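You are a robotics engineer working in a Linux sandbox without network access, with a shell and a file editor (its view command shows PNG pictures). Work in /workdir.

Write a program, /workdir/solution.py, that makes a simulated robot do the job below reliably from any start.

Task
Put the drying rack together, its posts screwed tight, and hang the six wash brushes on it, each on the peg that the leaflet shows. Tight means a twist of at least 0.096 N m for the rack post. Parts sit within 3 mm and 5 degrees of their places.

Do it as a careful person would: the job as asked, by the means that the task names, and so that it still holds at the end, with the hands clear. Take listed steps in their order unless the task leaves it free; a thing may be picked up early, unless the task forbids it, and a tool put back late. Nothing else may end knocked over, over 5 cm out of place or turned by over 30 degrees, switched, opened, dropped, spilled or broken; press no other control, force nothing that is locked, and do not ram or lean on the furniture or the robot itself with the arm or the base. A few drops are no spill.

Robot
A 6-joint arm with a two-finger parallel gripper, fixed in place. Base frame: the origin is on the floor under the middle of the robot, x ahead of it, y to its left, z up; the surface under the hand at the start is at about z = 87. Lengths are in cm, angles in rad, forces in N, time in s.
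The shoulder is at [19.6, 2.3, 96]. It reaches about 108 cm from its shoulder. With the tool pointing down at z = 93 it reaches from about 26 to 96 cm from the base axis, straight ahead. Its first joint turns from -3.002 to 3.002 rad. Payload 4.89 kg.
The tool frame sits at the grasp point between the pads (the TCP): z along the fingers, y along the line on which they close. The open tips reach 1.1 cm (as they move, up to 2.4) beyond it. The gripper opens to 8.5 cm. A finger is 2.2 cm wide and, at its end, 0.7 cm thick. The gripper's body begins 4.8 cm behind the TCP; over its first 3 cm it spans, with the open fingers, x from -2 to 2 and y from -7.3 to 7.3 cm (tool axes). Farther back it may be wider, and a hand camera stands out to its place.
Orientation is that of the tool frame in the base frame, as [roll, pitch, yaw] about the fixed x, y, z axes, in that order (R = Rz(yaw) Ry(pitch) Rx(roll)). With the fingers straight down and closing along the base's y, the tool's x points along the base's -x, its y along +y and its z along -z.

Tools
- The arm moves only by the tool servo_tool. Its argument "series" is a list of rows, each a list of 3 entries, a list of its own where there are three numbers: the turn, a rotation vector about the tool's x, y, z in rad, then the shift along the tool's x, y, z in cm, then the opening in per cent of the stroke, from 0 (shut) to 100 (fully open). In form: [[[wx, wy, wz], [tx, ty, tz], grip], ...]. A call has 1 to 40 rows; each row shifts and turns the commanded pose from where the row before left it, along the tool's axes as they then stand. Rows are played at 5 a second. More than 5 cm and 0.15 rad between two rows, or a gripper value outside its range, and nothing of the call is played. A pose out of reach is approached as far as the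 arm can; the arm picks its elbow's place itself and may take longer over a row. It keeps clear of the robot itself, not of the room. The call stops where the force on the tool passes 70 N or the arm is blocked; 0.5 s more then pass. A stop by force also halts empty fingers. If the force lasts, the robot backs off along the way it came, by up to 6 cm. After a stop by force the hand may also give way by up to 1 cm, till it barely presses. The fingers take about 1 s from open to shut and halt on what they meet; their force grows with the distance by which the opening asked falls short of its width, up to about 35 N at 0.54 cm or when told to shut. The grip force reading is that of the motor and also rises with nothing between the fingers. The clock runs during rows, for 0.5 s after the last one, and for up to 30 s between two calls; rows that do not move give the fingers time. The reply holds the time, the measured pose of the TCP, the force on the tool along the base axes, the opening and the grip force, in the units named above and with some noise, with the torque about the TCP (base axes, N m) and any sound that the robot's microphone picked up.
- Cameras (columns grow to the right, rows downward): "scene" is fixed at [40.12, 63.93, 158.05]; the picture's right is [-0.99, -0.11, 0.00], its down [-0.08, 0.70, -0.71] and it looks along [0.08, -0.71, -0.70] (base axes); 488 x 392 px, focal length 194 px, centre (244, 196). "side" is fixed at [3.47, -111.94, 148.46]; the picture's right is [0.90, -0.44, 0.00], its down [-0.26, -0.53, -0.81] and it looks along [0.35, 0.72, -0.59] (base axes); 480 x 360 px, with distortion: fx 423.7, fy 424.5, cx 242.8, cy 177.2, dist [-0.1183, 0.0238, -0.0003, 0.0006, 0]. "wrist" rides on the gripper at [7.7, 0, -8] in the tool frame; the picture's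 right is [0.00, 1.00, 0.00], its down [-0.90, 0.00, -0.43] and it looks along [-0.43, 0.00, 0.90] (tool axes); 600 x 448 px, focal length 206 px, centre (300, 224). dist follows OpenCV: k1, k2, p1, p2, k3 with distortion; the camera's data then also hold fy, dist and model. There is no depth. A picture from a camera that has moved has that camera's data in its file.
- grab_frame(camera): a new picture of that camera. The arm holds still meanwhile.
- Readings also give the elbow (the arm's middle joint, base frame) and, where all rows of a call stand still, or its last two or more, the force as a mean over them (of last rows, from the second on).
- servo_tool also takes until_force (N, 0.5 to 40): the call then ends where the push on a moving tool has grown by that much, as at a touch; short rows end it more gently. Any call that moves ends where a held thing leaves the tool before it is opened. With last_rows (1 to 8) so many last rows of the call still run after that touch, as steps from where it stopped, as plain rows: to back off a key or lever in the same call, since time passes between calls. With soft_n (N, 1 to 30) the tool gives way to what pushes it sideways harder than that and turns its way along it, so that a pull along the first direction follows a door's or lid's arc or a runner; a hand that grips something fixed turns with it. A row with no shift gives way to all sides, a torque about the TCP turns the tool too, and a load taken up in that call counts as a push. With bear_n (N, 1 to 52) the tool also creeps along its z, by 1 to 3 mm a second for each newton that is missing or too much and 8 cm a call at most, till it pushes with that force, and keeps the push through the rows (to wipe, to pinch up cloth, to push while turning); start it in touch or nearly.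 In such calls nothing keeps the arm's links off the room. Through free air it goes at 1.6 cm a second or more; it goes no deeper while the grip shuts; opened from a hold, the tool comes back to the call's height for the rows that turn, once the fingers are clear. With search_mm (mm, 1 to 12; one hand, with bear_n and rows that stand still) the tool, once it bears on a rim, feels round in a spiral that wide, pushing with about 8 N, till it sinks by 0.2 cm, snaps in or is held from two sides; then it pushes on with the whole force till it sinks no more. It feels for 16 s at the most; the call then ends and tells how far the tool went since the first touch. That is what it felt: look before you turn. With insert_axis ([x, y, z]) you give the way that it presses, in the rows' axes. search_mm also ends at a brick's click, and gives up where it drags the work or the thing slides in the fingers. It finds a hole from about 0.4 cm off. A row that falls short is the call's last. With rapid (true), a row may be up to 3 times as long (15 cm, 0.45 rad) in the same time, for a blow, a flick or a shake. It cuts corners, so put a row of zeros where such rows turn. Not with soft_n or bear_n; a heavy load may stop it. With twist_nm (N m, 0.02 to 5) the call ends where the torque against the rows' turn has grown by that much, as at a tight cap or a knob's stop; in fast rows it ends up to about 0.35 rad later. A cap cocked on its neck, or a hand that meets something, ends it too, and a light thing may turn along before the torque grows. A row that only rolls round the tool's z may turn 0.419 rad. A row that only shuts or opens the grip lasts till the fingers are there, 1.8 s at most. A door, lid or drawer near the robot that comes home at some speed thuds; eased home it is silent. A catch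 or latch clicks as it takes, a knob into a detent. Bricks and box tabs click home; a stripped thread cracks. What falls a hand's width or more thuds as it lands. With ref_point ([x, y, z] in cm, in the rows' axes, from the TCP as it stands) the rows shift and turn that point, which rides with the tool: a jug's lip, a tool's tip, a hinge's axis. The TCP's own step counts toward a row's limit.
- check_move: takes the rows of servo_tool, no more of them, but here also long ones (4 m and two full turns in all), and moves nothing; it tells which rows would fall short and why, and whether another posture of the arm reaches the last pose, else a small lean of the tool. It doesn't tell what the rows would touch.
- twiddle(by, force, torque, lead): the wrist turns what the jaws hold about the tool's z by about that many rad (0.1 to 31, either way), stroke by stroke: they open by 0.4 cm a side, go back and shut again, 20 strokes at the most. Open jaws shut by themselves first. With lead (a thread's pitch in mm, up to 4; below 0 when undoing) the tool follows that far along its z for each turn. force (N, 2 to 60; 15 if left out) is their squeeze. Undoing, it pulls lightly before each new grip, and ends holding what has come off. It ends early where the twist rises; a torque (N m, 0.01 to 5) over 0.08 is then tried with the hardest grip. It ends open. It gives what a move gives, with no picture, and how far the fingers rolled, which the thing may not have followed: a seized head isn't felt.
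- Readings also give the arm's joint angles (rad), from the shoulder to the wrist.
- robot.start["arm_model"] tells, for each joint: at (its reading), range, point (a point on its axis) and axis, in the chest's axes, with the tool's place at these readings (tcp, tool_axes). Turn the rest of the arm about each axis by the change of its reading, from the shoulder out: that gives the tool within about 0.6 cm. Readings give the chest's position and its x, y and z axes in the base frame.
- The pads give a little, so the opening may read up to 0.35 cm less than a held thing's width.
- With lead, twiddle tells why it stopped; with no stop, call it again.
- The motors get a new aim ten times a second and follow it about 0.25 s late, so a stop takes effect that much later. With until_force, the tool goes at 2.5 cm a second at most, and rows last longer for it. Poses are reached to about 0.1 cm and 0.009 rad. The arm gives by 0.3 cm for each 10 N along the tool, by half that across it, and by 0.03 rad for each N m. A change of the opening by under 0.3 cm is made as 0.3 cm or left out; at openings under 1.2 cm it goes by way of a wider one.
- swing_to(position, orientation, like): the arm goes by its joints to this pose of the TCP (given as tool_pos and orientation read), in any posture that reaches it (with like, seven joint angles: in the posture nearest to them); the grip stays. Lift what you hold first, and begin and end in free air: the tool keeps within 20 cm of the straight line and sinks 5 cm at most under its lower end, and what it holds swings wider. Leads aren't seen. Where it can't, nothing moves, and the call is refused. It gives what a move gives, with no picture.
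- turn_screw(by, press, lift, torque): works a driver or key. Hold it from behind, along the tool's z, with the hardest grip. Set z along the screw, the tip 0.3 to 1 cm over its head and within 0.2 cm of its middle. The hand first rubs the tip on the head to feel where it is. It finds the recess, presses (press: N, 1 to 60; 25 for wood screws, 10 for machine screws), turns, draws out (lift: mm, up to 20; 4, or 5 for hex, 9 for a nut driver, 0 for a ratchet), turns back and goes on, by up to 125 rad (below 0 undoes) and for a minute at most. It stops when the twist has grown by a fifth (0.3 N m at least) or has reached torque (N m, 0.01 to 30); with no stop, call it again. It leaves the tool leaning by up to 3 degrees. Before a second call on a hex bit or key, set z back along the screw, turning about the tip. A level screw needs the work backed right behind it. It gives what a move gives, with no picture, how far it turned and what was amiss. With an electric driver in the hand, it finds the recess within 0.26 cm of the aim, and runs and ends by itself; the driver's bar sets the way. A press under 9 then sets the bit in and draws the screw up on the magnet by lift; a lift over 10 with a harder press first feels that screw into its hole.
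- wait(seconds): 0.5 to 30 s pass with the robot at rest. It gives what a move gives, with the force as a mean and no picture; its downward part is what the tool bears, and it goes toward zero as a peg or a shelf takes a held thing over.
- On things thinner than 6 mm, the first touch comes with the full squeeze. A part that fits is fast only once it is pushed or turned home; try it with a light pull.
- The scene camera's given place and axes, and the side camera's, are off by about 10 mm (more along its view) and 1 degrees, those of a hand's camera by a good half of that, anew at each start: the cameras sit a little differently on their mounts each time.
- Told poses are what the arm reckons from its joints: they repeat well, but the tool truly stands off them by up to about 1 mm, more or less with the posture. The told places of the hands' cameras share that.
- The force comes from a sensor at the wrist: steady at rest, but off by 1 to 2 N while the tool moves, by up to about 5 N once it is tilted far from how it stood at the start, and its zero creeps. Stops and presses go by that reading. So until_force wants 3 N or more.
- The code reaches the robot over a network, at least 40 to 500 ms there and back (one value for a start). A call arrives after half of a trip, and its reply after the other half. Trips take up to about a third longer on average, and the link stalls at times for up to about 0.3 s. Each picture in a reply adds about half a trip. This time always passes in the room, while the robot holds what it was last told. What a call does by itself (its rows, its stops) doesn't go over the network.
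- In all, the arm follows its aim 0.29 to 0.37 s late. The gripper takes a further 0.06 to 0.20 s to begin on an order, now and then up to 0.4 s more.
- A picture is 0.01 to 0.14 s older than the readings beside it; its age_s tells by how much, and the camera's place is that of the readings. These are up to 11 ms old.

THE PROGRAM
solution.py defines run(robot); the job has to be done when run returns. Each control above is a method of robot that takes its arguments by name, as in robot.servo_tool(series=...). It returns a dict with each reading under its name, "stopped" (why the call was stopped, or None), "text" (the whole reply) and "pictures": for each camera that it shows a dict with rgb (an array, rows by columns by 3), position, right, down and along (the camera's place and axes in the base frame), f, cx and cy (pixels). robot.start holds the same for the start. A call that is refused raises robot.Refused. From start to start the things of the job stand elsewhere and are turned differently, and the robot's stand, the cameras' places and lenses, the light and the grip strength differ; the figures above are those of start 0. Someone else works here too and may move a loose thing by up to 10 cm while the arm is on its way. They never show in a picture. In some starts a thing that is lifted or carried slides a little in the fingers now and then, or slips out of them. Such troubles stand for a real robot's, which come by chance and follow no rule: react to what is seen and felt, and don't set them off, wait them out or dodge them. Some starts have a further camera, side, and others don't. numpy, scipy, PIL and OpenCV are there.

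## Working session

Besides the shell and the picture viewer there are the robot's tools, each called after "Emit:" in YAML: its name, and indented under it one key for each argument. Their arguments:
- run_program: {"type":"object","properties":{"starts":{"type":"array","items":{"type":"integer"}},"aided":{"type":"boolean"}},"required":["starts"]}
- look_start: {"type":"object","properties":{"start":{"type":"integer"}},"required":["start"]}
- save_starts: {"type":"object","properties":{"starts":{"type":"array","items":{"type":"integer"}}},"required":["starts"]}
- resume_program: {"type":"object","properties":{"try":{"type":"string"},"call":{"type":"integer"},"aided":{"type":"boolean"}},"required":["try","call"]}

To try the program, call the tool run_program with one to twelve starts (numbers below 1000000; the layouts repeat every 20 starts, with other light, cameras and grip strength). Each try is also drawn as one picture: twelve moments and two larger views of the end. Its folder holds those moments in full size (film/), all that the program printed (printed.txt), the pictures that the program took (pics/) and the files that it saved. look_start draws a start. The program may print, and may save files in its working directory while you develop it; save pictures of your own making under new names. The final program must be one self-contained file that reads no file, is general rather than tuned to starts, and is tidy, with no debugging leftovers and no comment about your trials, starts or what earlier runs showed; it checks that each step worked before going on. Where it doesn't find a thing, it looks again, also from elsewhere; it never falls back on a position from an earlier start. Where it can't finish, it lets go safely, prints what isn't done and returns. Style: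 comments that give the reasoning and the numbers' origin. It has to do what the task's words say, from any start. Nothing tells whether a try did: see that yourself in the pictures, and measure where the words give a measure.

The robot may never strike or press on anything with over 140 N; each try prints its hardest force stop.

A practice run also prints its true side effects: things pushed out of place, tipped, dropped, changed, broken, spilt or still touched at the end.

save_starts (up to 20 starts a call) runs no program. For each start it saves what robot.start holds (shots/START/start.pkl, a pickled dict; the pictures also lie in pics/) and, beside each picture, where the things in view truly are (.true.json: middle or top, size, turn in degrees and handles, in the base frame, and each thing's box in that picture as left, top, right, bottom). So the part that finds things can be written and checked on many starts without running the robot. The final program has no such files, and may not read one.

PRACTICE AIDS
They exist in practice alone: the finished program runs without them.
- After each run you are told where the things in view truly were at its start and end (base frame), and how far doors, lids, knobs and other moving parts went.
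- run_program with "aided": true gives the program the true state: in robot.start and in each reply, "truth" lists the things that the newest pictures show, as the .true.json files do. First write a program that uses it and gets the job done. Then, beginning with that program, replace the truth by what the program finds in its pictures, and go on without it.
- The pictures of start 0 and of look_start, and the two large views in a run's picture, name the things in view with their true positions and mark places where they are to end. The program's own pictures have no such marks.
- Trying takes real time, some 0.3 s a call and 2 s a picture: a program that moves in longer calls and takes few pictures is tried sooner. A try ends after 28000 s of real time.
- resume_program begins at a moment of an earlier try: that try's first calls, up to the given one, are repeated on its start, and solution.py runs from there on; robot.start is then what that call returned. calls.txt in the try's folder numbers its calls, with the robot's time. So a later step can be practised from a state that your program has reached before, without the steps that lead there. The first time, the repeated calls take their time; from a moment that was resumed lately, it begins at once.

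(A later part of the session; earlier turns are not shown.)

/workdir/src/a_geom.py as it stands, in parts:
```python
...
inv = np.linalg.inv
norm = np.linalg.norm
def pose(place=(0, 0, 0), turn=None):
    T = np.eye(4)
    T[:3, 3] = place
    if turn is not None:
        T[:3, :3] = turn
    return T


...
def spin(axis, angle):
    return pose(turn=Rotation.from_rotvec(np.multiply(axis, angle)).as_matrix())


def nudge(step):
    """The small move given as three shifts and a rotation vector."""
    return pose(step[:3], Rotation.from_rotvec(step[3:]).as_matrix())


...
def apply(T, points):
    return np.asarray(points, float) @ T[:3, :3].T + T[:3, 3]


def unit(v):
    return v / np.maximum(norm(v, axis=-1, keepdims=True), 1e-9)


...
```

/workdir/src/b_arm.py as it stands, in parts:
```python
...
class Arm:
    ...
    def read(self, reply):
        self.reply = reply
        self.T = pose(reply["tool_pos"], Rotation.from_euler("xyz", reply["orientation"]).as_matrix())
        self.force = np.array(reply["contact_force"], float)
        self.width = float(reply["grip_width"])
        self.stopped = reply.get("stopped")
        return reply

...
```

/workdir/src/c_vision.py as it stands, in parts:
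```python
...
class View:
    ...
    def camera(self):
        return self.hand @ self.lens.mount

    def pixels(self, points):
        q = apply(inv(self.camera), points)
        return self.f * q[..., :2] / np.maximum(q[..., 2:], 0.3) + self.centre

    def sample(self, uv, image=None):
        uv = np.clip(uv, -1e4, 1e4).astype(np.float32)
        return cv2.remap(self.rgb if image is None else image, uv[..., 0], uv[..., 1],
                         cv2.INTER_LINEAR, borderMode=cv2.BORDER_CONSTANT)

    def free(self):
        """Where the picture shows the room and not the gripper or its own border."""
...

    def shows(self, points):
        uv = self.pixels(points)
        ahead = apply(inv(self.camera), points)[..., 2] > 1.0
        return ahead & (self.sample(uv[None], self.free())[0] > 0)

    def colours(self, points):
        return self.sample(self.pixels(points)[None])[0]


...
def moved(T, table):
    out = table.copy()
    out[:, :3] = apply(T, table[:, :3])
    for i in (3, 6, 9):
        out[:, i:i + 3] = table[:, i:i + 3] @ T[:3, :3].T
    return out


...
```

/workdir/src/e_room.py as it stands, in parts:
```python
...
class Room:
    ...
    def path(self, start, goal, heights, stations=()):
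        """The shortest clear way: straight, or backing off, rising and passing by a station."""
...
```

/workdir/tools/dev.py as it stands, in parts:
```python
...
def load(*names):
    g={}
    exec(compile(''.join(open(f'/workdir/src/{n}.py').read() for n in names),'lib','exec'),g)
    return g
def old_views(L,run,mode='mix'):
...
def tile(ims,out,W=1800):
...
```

View /workdir/my/s.png

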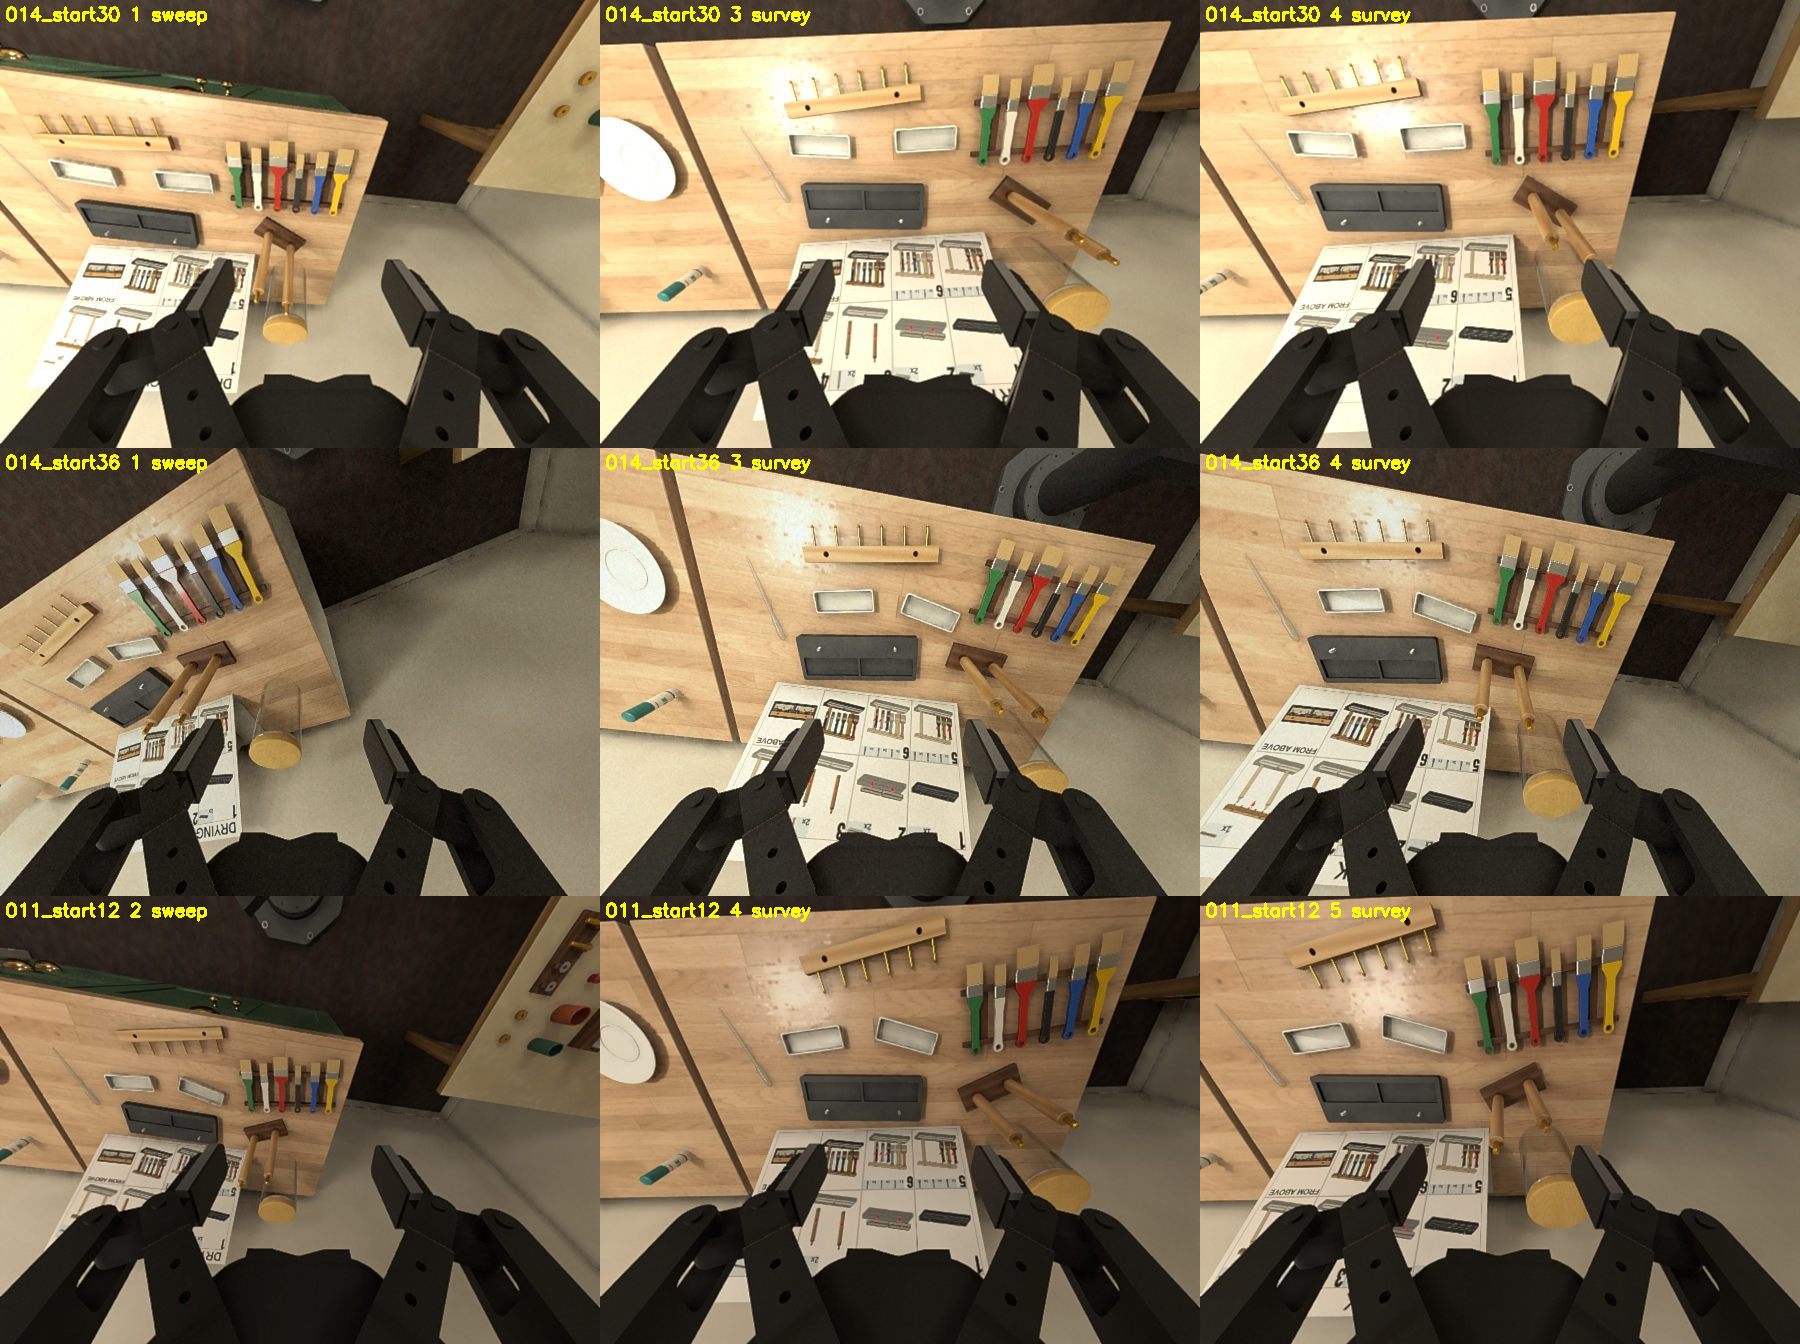

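```bash
cd /workdir && python3 - <<'EOF'
s=open('src/c_vision.py').read()
s=s.replace('''    def shows(self, points):
        uv = self.pixels(points)
        ahead = apply(inv(self.camera), points)[..., 2] > 1.0
        return ahead & (self.sample(uv[None], self.free())[0] > 0)

    def colours(self, points):
        return self.sample(self.pixels(points)[None])[0]
''','''    def shows(self, points):
        ahead = apply(inv(self.camera), points)[..., 2] > 1.0
        return ahead & (self.colours(points, self.free()) > 0)

    def colours(self, points, image=None):
        uv = self.pixels(points)
        return self.sample(uv, image) if uv.ndim == 3 else self.sample(uv[None], image)[0]
''')
open('src/c_vision.py','w').write(s)
EOF
cat > src/c_search.py <<'EOF'


def edge_field(rgb):
    """For each pixel how sure an edge is (0 to 1) and, as an angle doubled, which way it faces."""
    smooth = cv2.GaussianBlur(rgb, (0, 0), 0.7)
    light = cv2.GaussianBlur(rgb.mean(2), (0, 0), 2.5) + 25.0
    change = (cv2.Sobel(smooth, -1, 1, 0) + 1j * cv2.Sobel(smooth, -1, 0, 1)) / 8
    grey = change.mean(2, keepdims=True)
    doubled = ((grey + 2.0 * (change - grey)) ** 2).mean(2) / light ** 2
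    return doubled / (np.abs(doubled) + 0.035 ** 2)


def peaks(score, size, count):
    """The indices of the highest local maxima, best first."""
    found = np.argwhere((score == maximum_filter(score, size, mode="wrap")) & (score > 0.05))
    return found[np.argsort(-score[tuple(found.T)])[:count]]


def grid(centre, half, pitch, z):
    ticks = np.arange(-half, half, pitch)
    x, y = np.meshgrid(centre[0] + ticks, centre[1] + ticks)
    return np.dstack([x, y, np.full_like(x, z)])


def search_lying(part, lying, views, centre, half, count):
    """Likely poses of a part that rests as `lying` has it, but anywhere and turned any way.

    The views are redrawn as a plan at the height of the part's upper edges, and the part's
    drawing, edges and paint, is slid and turned over that plan.
    """
    pitch = 0.2  # cm: about one pixel, from the height of the survey
    table = moved(lying, part.edges.table)
    place, way, radius = table[:, :3], table[:, 3:6], table[:, 12]
    place = place + radius[:, None] * unit(np.cross(way, Z))
    upper = (np.abs(way[:, 2]) < 0.5) & ((radius != 0) | (table[:, 8] > 0.5))
    place, way = place[upper], way[upper]
    middle = np.r_[(place.min(0) + place.max(0))[:2] / 2, 0]
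    paint = apply(lying, part.paint) - middle
    place = place - middle

    places = grid(centre, half, pitch, place[:, 2].mean())
    plan, cover = np.zeros(places.shape, np.float32), np.zeros(places.shape[:2], np.float32)
    for view in views:
        rgb = view.colours(places)
        shown = cv2.erode(view.shows(places).astype(np.uint8), np.ones((5, 5), np.uint8))
        field = edge_field(rgb)
        plan += shown[..., None] * np.dstack([field.real, field.imag, part.likeness(rgb / view.wood)])
        cover += shown
    plan /= np.maximum(cover, 1)[..., None]

    reach = int(norm(place[:, :2], axis=1).max() / pitch) + 2
    plan = cv2.copyMakeBorder(plan, reach, reach, reach, reach, cv2.BORDER_CONSTANT)
    span = np.pi if part.even else 2 * np.pi
    yaws = np.linspace(0, span, int(span * reach / 2.5), endpoint=False)
    scores = np.zeros((len(yaws), *cover.shape), np.float32)
    for k, yaw in enumerate(yaws):
        drawing = np.zeros((2 * reach + 1, 2 * reach + 1, 3), np.float32)
        facing = -np.exp(2j * (np.arctan2(way[:, 1], way[:, 0]) + yaw)) / len(place)
        for points, layer, value in ((place, 0, facing.real), (place, 1, facing.imag), (paint, 2, 0.5 / len(paint))):
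            cell = np.rint(apply(spin(Z, yaw), points) / pitch).astype(int) + reach
            np.add.at(drawing, (cell[:, 1], cell[:, 0], layer), value)
        scores[k] = cv2.matchTemplate(plan, drawing, cv2.TM_CCORR)
    return [level(*places[row, column, :2], 0, yaws[k]) @ pose(-middle) @ lying
            for k, row, column in peaks(scores, (9, 15, 15), count)]


def search_standing(radius, low, high, views, centre, half, count):
    """Likely places of an upright rod: where both its flanks lie on edges in all the views."""
    places = grid(centre, half, 0.25, 0.0)
    total, cover = np.zeros(places.shape[:2]), np.zeros(places.shape[:2])
    for view in views:
        field = edge_field(view.rgb)
        field = np.dstack([field.real, field.imag, view.free()]).astype(np.float32)
        flank = radius * unit(np.cross(places - view.camera[:3, 3], Z))
        for side in (-1, 1):
            ends = [view.pixels(places + side * flank + z * Z) for z in (low, high)]
            run = (ends[1] - ends[0]) @ (1, 1j)
            facing = -np.conj(run / np.maximum(np.abs(run), 20)) ** 2
            for z in np.linspace(low, high, 8):
                seen = view.colours(places + side * flank + z * Z, field)
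                total += seen[..., 2] * ((seen[..., 0] + 1j * seen[..., 1]) * facing).real
                cover += seen[..., 2]
    score = total / np.maximum(cover, 0.7 * 16 * len(views))
    return [places[row, column, :2] for row, column in peaks(score, 9, count)]
EOF
cat > tools/data.py <<'EOF'
from dev import *
import json
RUNS=['011_start1','011_start2','011_start6','011_start10','011_start11','011_start12','014_start23','014_start30','014_start35','014_start36']
def views_of(L,run):
    S=pickle.load(open('/workdir/runs/'+run+'/shots.pkl','rb'))
    s=S[0]; told=np.linalg.inv(L['pose'](s['p'],s['R']))@L['told_camera'](s['pic'])
    lens=L['Lens'](told); V=[]; th={}
    for s in S:
        H=L['pose'](s['p'],(L['told_camera'](s['pic'])@np.linalg.inv(told))[:3,:3])
        v=L['View'](s['pic'],H,s['gw'],lens); v.tag=s['tag']; V.append(v)
        for t in s['truth'] or []: th[(t['name'],tuple(t['centre']))]=t
    return V,lens,list(th.values())
SZ={"red": (3.4, 15.1), "yellow": (3.0, 14.7), "green": (2.6, 14.3),"blue": (2.2, 13.9), "white": (1.8, 13.5), "black": (1.4, 13.1)}
def true_poses(L,th):
    level,shift=L['level'],L['shift']; out={}
    for t in th:
        n=t['name']; c=t['centre']; y=np.radians(t.get('yaw',0))
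        def add(k,T): out.setdefault(k,[]).append(T)
        if n=='drying rack base': add('base',level(*c[:2],87,y))
        if n=='drip dish': add('dish',level(*c[:2],87,y))
        if n=='peg rail': add('rail',level(*c[:2],87,y)@shift(0,1.55,0))
        if n=='post holder': add('holder',level(*c[:2],87,y))
        if n=='brush rest': add('rest',level(*c[:2],87,y))
        if n=='rack post': add('post',level(*c[:2],88.2,0))
        if 'wash' in n: k=n.split()[0]; add(k,level(*c[:2],88.55,y+np.pi/2)@shift(SZ[k][1]/2-.94))
    return out
EOF
python3 - <<'EOF'
import sys; sys.path.insert(0,'/workdir/tools')
from data import *
L=load('a_geom','c_vision','d_parts'); globals().update(L)
V,lens,st=old_views(L,'/workdir/runs/010_start0','mix')
lens.mount=lens.mount@nudge(np.array([-0.042,0.449,-1.006,-0.0003,-0.0013,-0.001])); lens.doubt_px=4
T=level(31.4,-33.7,87,np.radians(-87.33))
ims=[]
for v in (V[10],V[11],V[5]):
  for z in (1.2,0.6):
    t=np.arange(-14,14,.04); x,y=np.meshgrid(t,t[175:525]); P=apply(T,np.dstack([x,-y,0*x+z]))
    im=np.clip(v.colours(P),0,255).astype(np.uint8)[:,:,::-1].copy()
    for k in range(-14,15,2): cv2.line(im,(int((k+14)/.04),0),(int((k+14)/.04),350),(255,255,0) if k==0 else (200,200,200),1)
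    for k in range(-6,7,2): cv2.line(im,(0,int((k+7)/.04)),(700,int((k+7)/.04)),(255,255,0) if k==0 else (200,200,200),1)
    ims.append(im)
tile(ims,'/workdir/my/d.png',1400)
EOF
```

```text
(no output)
```

View /workdir/my/d.png

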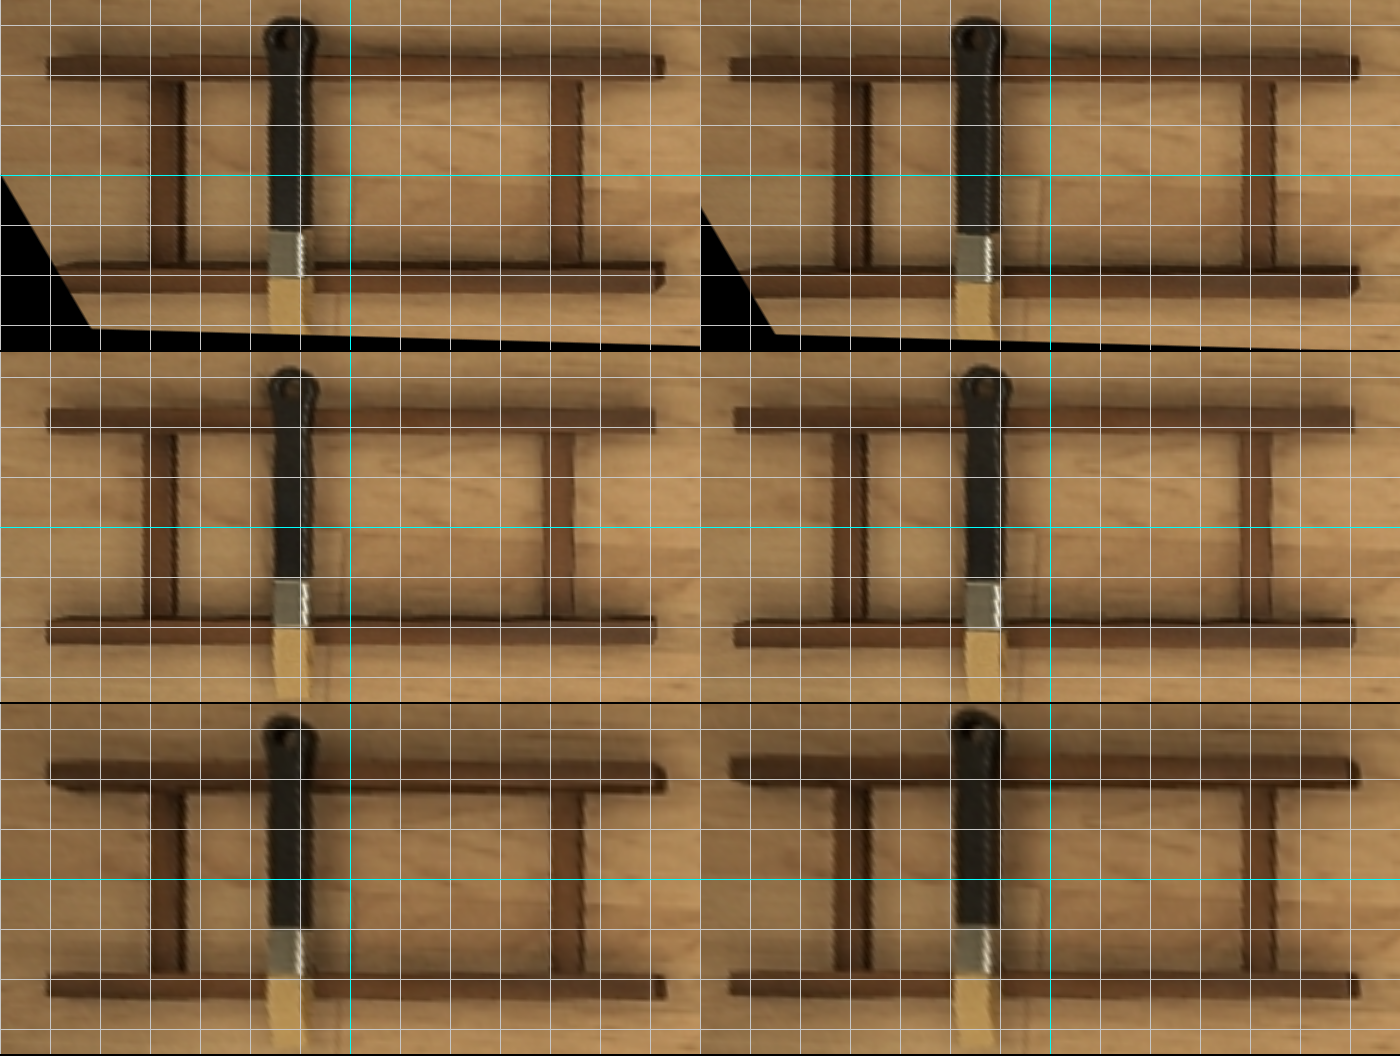

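```bash
cd /workdir; ls; ls src tools runs | head -120; cat build.sh; cat src/a_geom.py src/b_arm.py
```

```text
build.sh
my
pics
runs
shots
solution.py
src
start0
tools
runs:
002_start1
003_start0
004_start0
005_start0
006_start0
007_start0
008_start0
009_start0
010_start0
011_start1
011_start10
011_start11
011_start12
011_start13
011_start2
011_start3
011_start5
011_start6
011_start9
012_start13
013_start18
014_start23
014_start25
014_start30
014_start35
014_start36
014_start37

src:
a_geom.py
b_arm.py
c_search.py
c_vision.py
d_parts.py
e_room.py
exp_head.py
x_exp.py
y1.py
y2.py
y3.py
y4.py
y5.py
y6.py
y7.py

tools:
ba0.py
ba1.py
c.py
crop.py
data.py
dev.py
model.py
montage0.py
ortho.py
sheet.py
t1.py
t2.py
t3.py
t4.py
t5.py
t6.py
z.py
#!/bin/bash
cd /workdir; (for n in "$@"; do cat src/$n.py; done) > solution.py; python3 -c "import ast;ast.parse(open('solution.py').read())"
import itertools

import cv2
import numpy as np
from scipy import fft
from scipy.ndimage import gaussian_filter1d, maximum_filter, maximum_filter1d
from scipy.spatial.transform import Rotation

# ---------------------------------------------------------------------------------------------
# Poses: 4 x 4 matrices, cm and rad.
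# ---------------------------------------------------------------------------------------------
X, Y, Z = np.eye(3)
inv = np.linalg.inv
norm = np.linalg.norm


def pose(place=(0, 0, 0), turn=None):
    T = np.eye(4)
    T[:3, 3] = place
    if turn is not None:
        T[:3, :3] = turn
    return T


def shift(x=0.0, y=0.0, z=0.0):
    return pose((x, y, z))


def spin(axis, angle):
    return pose(turn=Rotation.from_rotvec(np.multiply(axis, angle)).as_matrix())


def nudge(step):
    """The small move given as three shifts and a rotation vector."""
    return pose(step[:3], Rotation.from_rotvec(step[3:]).as_matrix())


def step_between(A, B):
    """The step, in A's axes, for which A @ nudge(step) is B."""
    D = inv(A) @ B
    return np.r_[D[:3, 3], Rotation.from_matrix(D[:3, :3]).as_rotvec()]


def apply(T, points):
    return np.asarray(points, float) @ T[:3, :3].T + T[:3, 3]


def unit(v):
    return v / np.maximum(norm(v, axis=-1, keepdims=True), 1e-9)


def wrap(angle):
    return (angle + np.pi) % (2 * np.pi) - np.pi


def heading(T):
    return np.arctan2(T[1, 0], T[0, 0])


def level(x, y, z, yaw):
    return shift(x, y, z) @ spin(Z, yaw)


def apart(A, B):
    return norm(A[:3, 3] - B[:3, 3])


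def lean(T):
    """The angle between a pose's z and the vertical."""
    return np.arccos(np.clip(T[2, 2], -1, 1))


# Fingers straight down, with the camera on the side of the x axis.
DOWN = spin(X, np.pi)


# ---------------------------------------------------------------------------------------------
# The arm: kinematics, and moves given as poses in the base frame.
# ---------------------------------------------------------------------------------------------
class Trouble(Exception):
    """A step did not go as it should; the message says what was seen or felt."""


class Chain:
    """The six joints, in the posture that the arm starts in: elbow up, wrist not flipped."""

    def __init__(self, start):
        model = start["arm_model"]
        point = np.array(model["point"], float) + start["chest position"]
        axis = np.array(model["axis"], float)
        across = axis[1]

        def in_plane(v):
            return norm(v - across * (v @ across))

        wrist = point[5] + axis[5] * ((point[6] - point[5]) @ axis[5])
        self.foot = point[0]
        self.upper, self.fore = in_plane(point[3] - point[1]), in_plane(point[4] - point[3])
        self.shoulder_side = (point[1] - point[0]) @ across
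        self.elbow_side = (point[3] - point[0]) @ across
        self.wrist_side = (wrist - point[0]) @ across
        self.wrist_link = in_plane(wrist - point[4])
        self.hand = norm(np.array(model["tcp"]) + start["chest position"] - wrist)
        self.low, self.high = np.array(model["range"], float)[[0, 1, 3, 4, 5, 6]].T

    def joints(self, T):
        """The joint angles for a pose of the TCP, or None where the arm is too short."""
        z = T[:3, 2]
        wrist = T[:3, 3] - self.hand * z - self.foot
        radius = np.hypot(wrist[0], wrist[1])
        if radius < self.wrist_side + 1:
            return None
        q1 = np.arctan2(wrist[1], wrist[0]) - np.arcsin(self.wrist_side / radius)
        out, across = self._plane(q1)
        q5 = np.arccos(np.clip(-z @ across, -1, 1))
        link = unit(np.cross(z, across))
        ahead, up = (wrist - self.wrist_link * link) @ out, (wrist - self.wrist_link * link)[2]
        bend = (ahead ** 2 + up ** 2 - self.upper ** 2 - self.fore ** 2) / (2 * self.upper * self.fore)
        if abs(bend) > 1:
            return None
        q3 = np.arccos(bend)
        q2 = np.arctan2(ahead, up) - np.arctan2(self.fore * np.sin(q3), self.upper + self.fore * bend)
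        q4 = q2 + q3 - np.arctan2(-link[2], link @ out)
        q6 = np.arctan2(np.cross(-link, T[:3, 0]) @ z, -link @ T[:3, 0])
        return np.array([q1, q2, q3, q4, q5, q6])

    def spare(self, q):
        """How far the joint nearest to its limit is from it."""
        return -1.0 if q is None else min((q - self.low).min(), (self.high - q).min())

    def turn(self, q):
        """The tool's axes at these joint angles."""
        out, across = self._plane(q[0])
        pitch = q[1] + q[2] - q[3]
        link = np.cos(pitch) * out - np.sin(pitch) * Z
        z = np.sin(q[4]) * np.cross(across, link) - np.cos(q[4]) * across
        x = -np.cos(q[5]) * link - np.sin(q[5]) * np.cross(z, link)
        return np.c_[x, np.cross(z, x), z]

    def spheres(self, T, q):
        """Rows of x, y, z and radius that cover the forearm and the wrist."""
        out, across = self._plane(q[0])
        wrist = T[:3, 3] - self.hand * T[:3, 2]
        middle = wrist - self.wrist_link * unit(np.cross(T[:3, 2], across))
        fore_end = middle - (self.wrist_side - self.elbow_side) * across
        elbow = self.foot + self.upper * (np.sin(q[1]) * out + np.cos(q[1]) * Z) + self.elbow_side * across
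        links = ((wrist, middle, 3), (middle, fore_end, 4), (fore_end, elbow, 9))
        centres = np.vstack([np.linspace(a, b, count) for a, b, count in links])
        return np.c_[centres, np.full(len(centres), 5.8)]

    @staticmethod
    def _plane(q1):
        return np.array([np.cos(q1), np.sin(q1), 0]), np.array([-np.sin(q1), np.cos(q1), 0])


STROKE = 8.5  # cm between the open fingers


class Arm:
    """Keeps the readings and the commanded pose, from which the rows of each call go on."""

    def __init__(self, robot):
        self.robot = robot
        self.chain = Chain(robot.start)
        self.read(robot.start)
        self.aim = self.T.copy()
        self.opening = 100.0 if self.width > STROKE - 0.3 or robot.start["finger_force"] < 5 else 0.0

    def read(self, reply):
        self.reply = reply
        self.T = pose(reply["tool_pos"], Rotation.from_euler("xyz", reply["orientation"]).as_matrix())
        self.force = np.array(reply["contact_force"], float)
        self.width = float(reply["grip_width"])
        self.stopped = reply.get("stopped")
        return reply

    def adopt(self, reply):
        """Take the readings of a call that moved the commanded pose by itself."""
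        self.read(reply)
        self.aim = self.T.copy()
        return reply

    def play(self, poses, settle=1, **options):
        """Go through these poses, one a row. True unless the call was stopped."""
        rows = []
        for T in list(poses) + [poses[-1] if len(poses) else self.aim] * settle:
            step = step_between(self.aim, T)
            rows.append([step[3:].tolist(), step[:3].tolist(), self.opening])
            self.aim = T
        for first in range(0, len(rows), 40):
            self.read(self.robot.servo_tool(series=rows[first:first + 40], **options))
            if self.stopped or "bear_n" in options or "soft_n" in options:
                self.aim = self.T.copy()
            if self.stopped:
                return False
        # The arm stands within half a step (0.05 cm, 0.0045 rad) of its aim. Any more, in free
        # air, means that the aim is not where it is thought to be.
        if norm(self.force) < 4.0:
            gap = self.T[:3, 3] - self.aim[:3, 3]
            turn = step_between(self.aim, self.T)[3:]
            self.aim = pose(self.aim[:3, 3] + gap - np.clip(gap, -0.06, 0.06), self.aim[:3, :3])
            self.aim = self.aim @ nudge(np.r_[0, 0, 0, turn - np.clip(turn, -0.006, 0.006)])
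        return True

    def way(self, start, goal, stride=3.0, swing=0.12):
        """Poses along the straight line, turning the way round that the last joint allows."""
        a, b = self.chain.joints(start), self.chain.joints(goal)
        step = step_between(start, goal)
        if norm(step[3:]) < 0.3 or a is None or b is None:
            def turn(s):
                return (start @ nudge(step * s))[:3, :3]
        else:
            def turn(s):
                return self.chain.turn(a + (b - a) * s)
        fine = Rotation.from_matrix([turn(s) for s in np.linspace(0, 1, 13)])
        angle = 12 * (fine[:-1].inv() * fine[1:]).magnitude().max()
        count = int(np.ceil(max(apart(start, goal) / stride, angle / swing, 1)))
        return [pose(start[:3, 3] + (goal[:3, 3] - start[:3, 3]) * s, turn(s))
                for s in np.arange(1, count) / count] + [goal]

    def route(self, goals, **pace):
        poses = [self.aim]
        for goal in goals:
            poses += self.way(poses[-1], goal, **pace)
        return poses[1:]

    def go(self, *goals, **pace):
        """A move through free air."""
        if not self.play(self.route(goals, **pace)):
            raise Trouble("the arm was stopped on its way: %s" % self.stopped)
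        if apart(self.T, goals[-1]) > 0.6:
            raise Trouble("the arm fell %.1f cm short of a pose" % apart(self.T, goals[-1]))

    def feel(self, goal, force, stride=0.3):
        """A slow move that ends at a touch. True if it touched."""
        return not self.play(self.route([goal], stride=stride, swing=0.03), until_force=force)

    def fingers(self, width):
        self.opening = float(np.clip(100 * width / STROKE, 0, 100))
        self.play([], settle=2)
        return self.width
```

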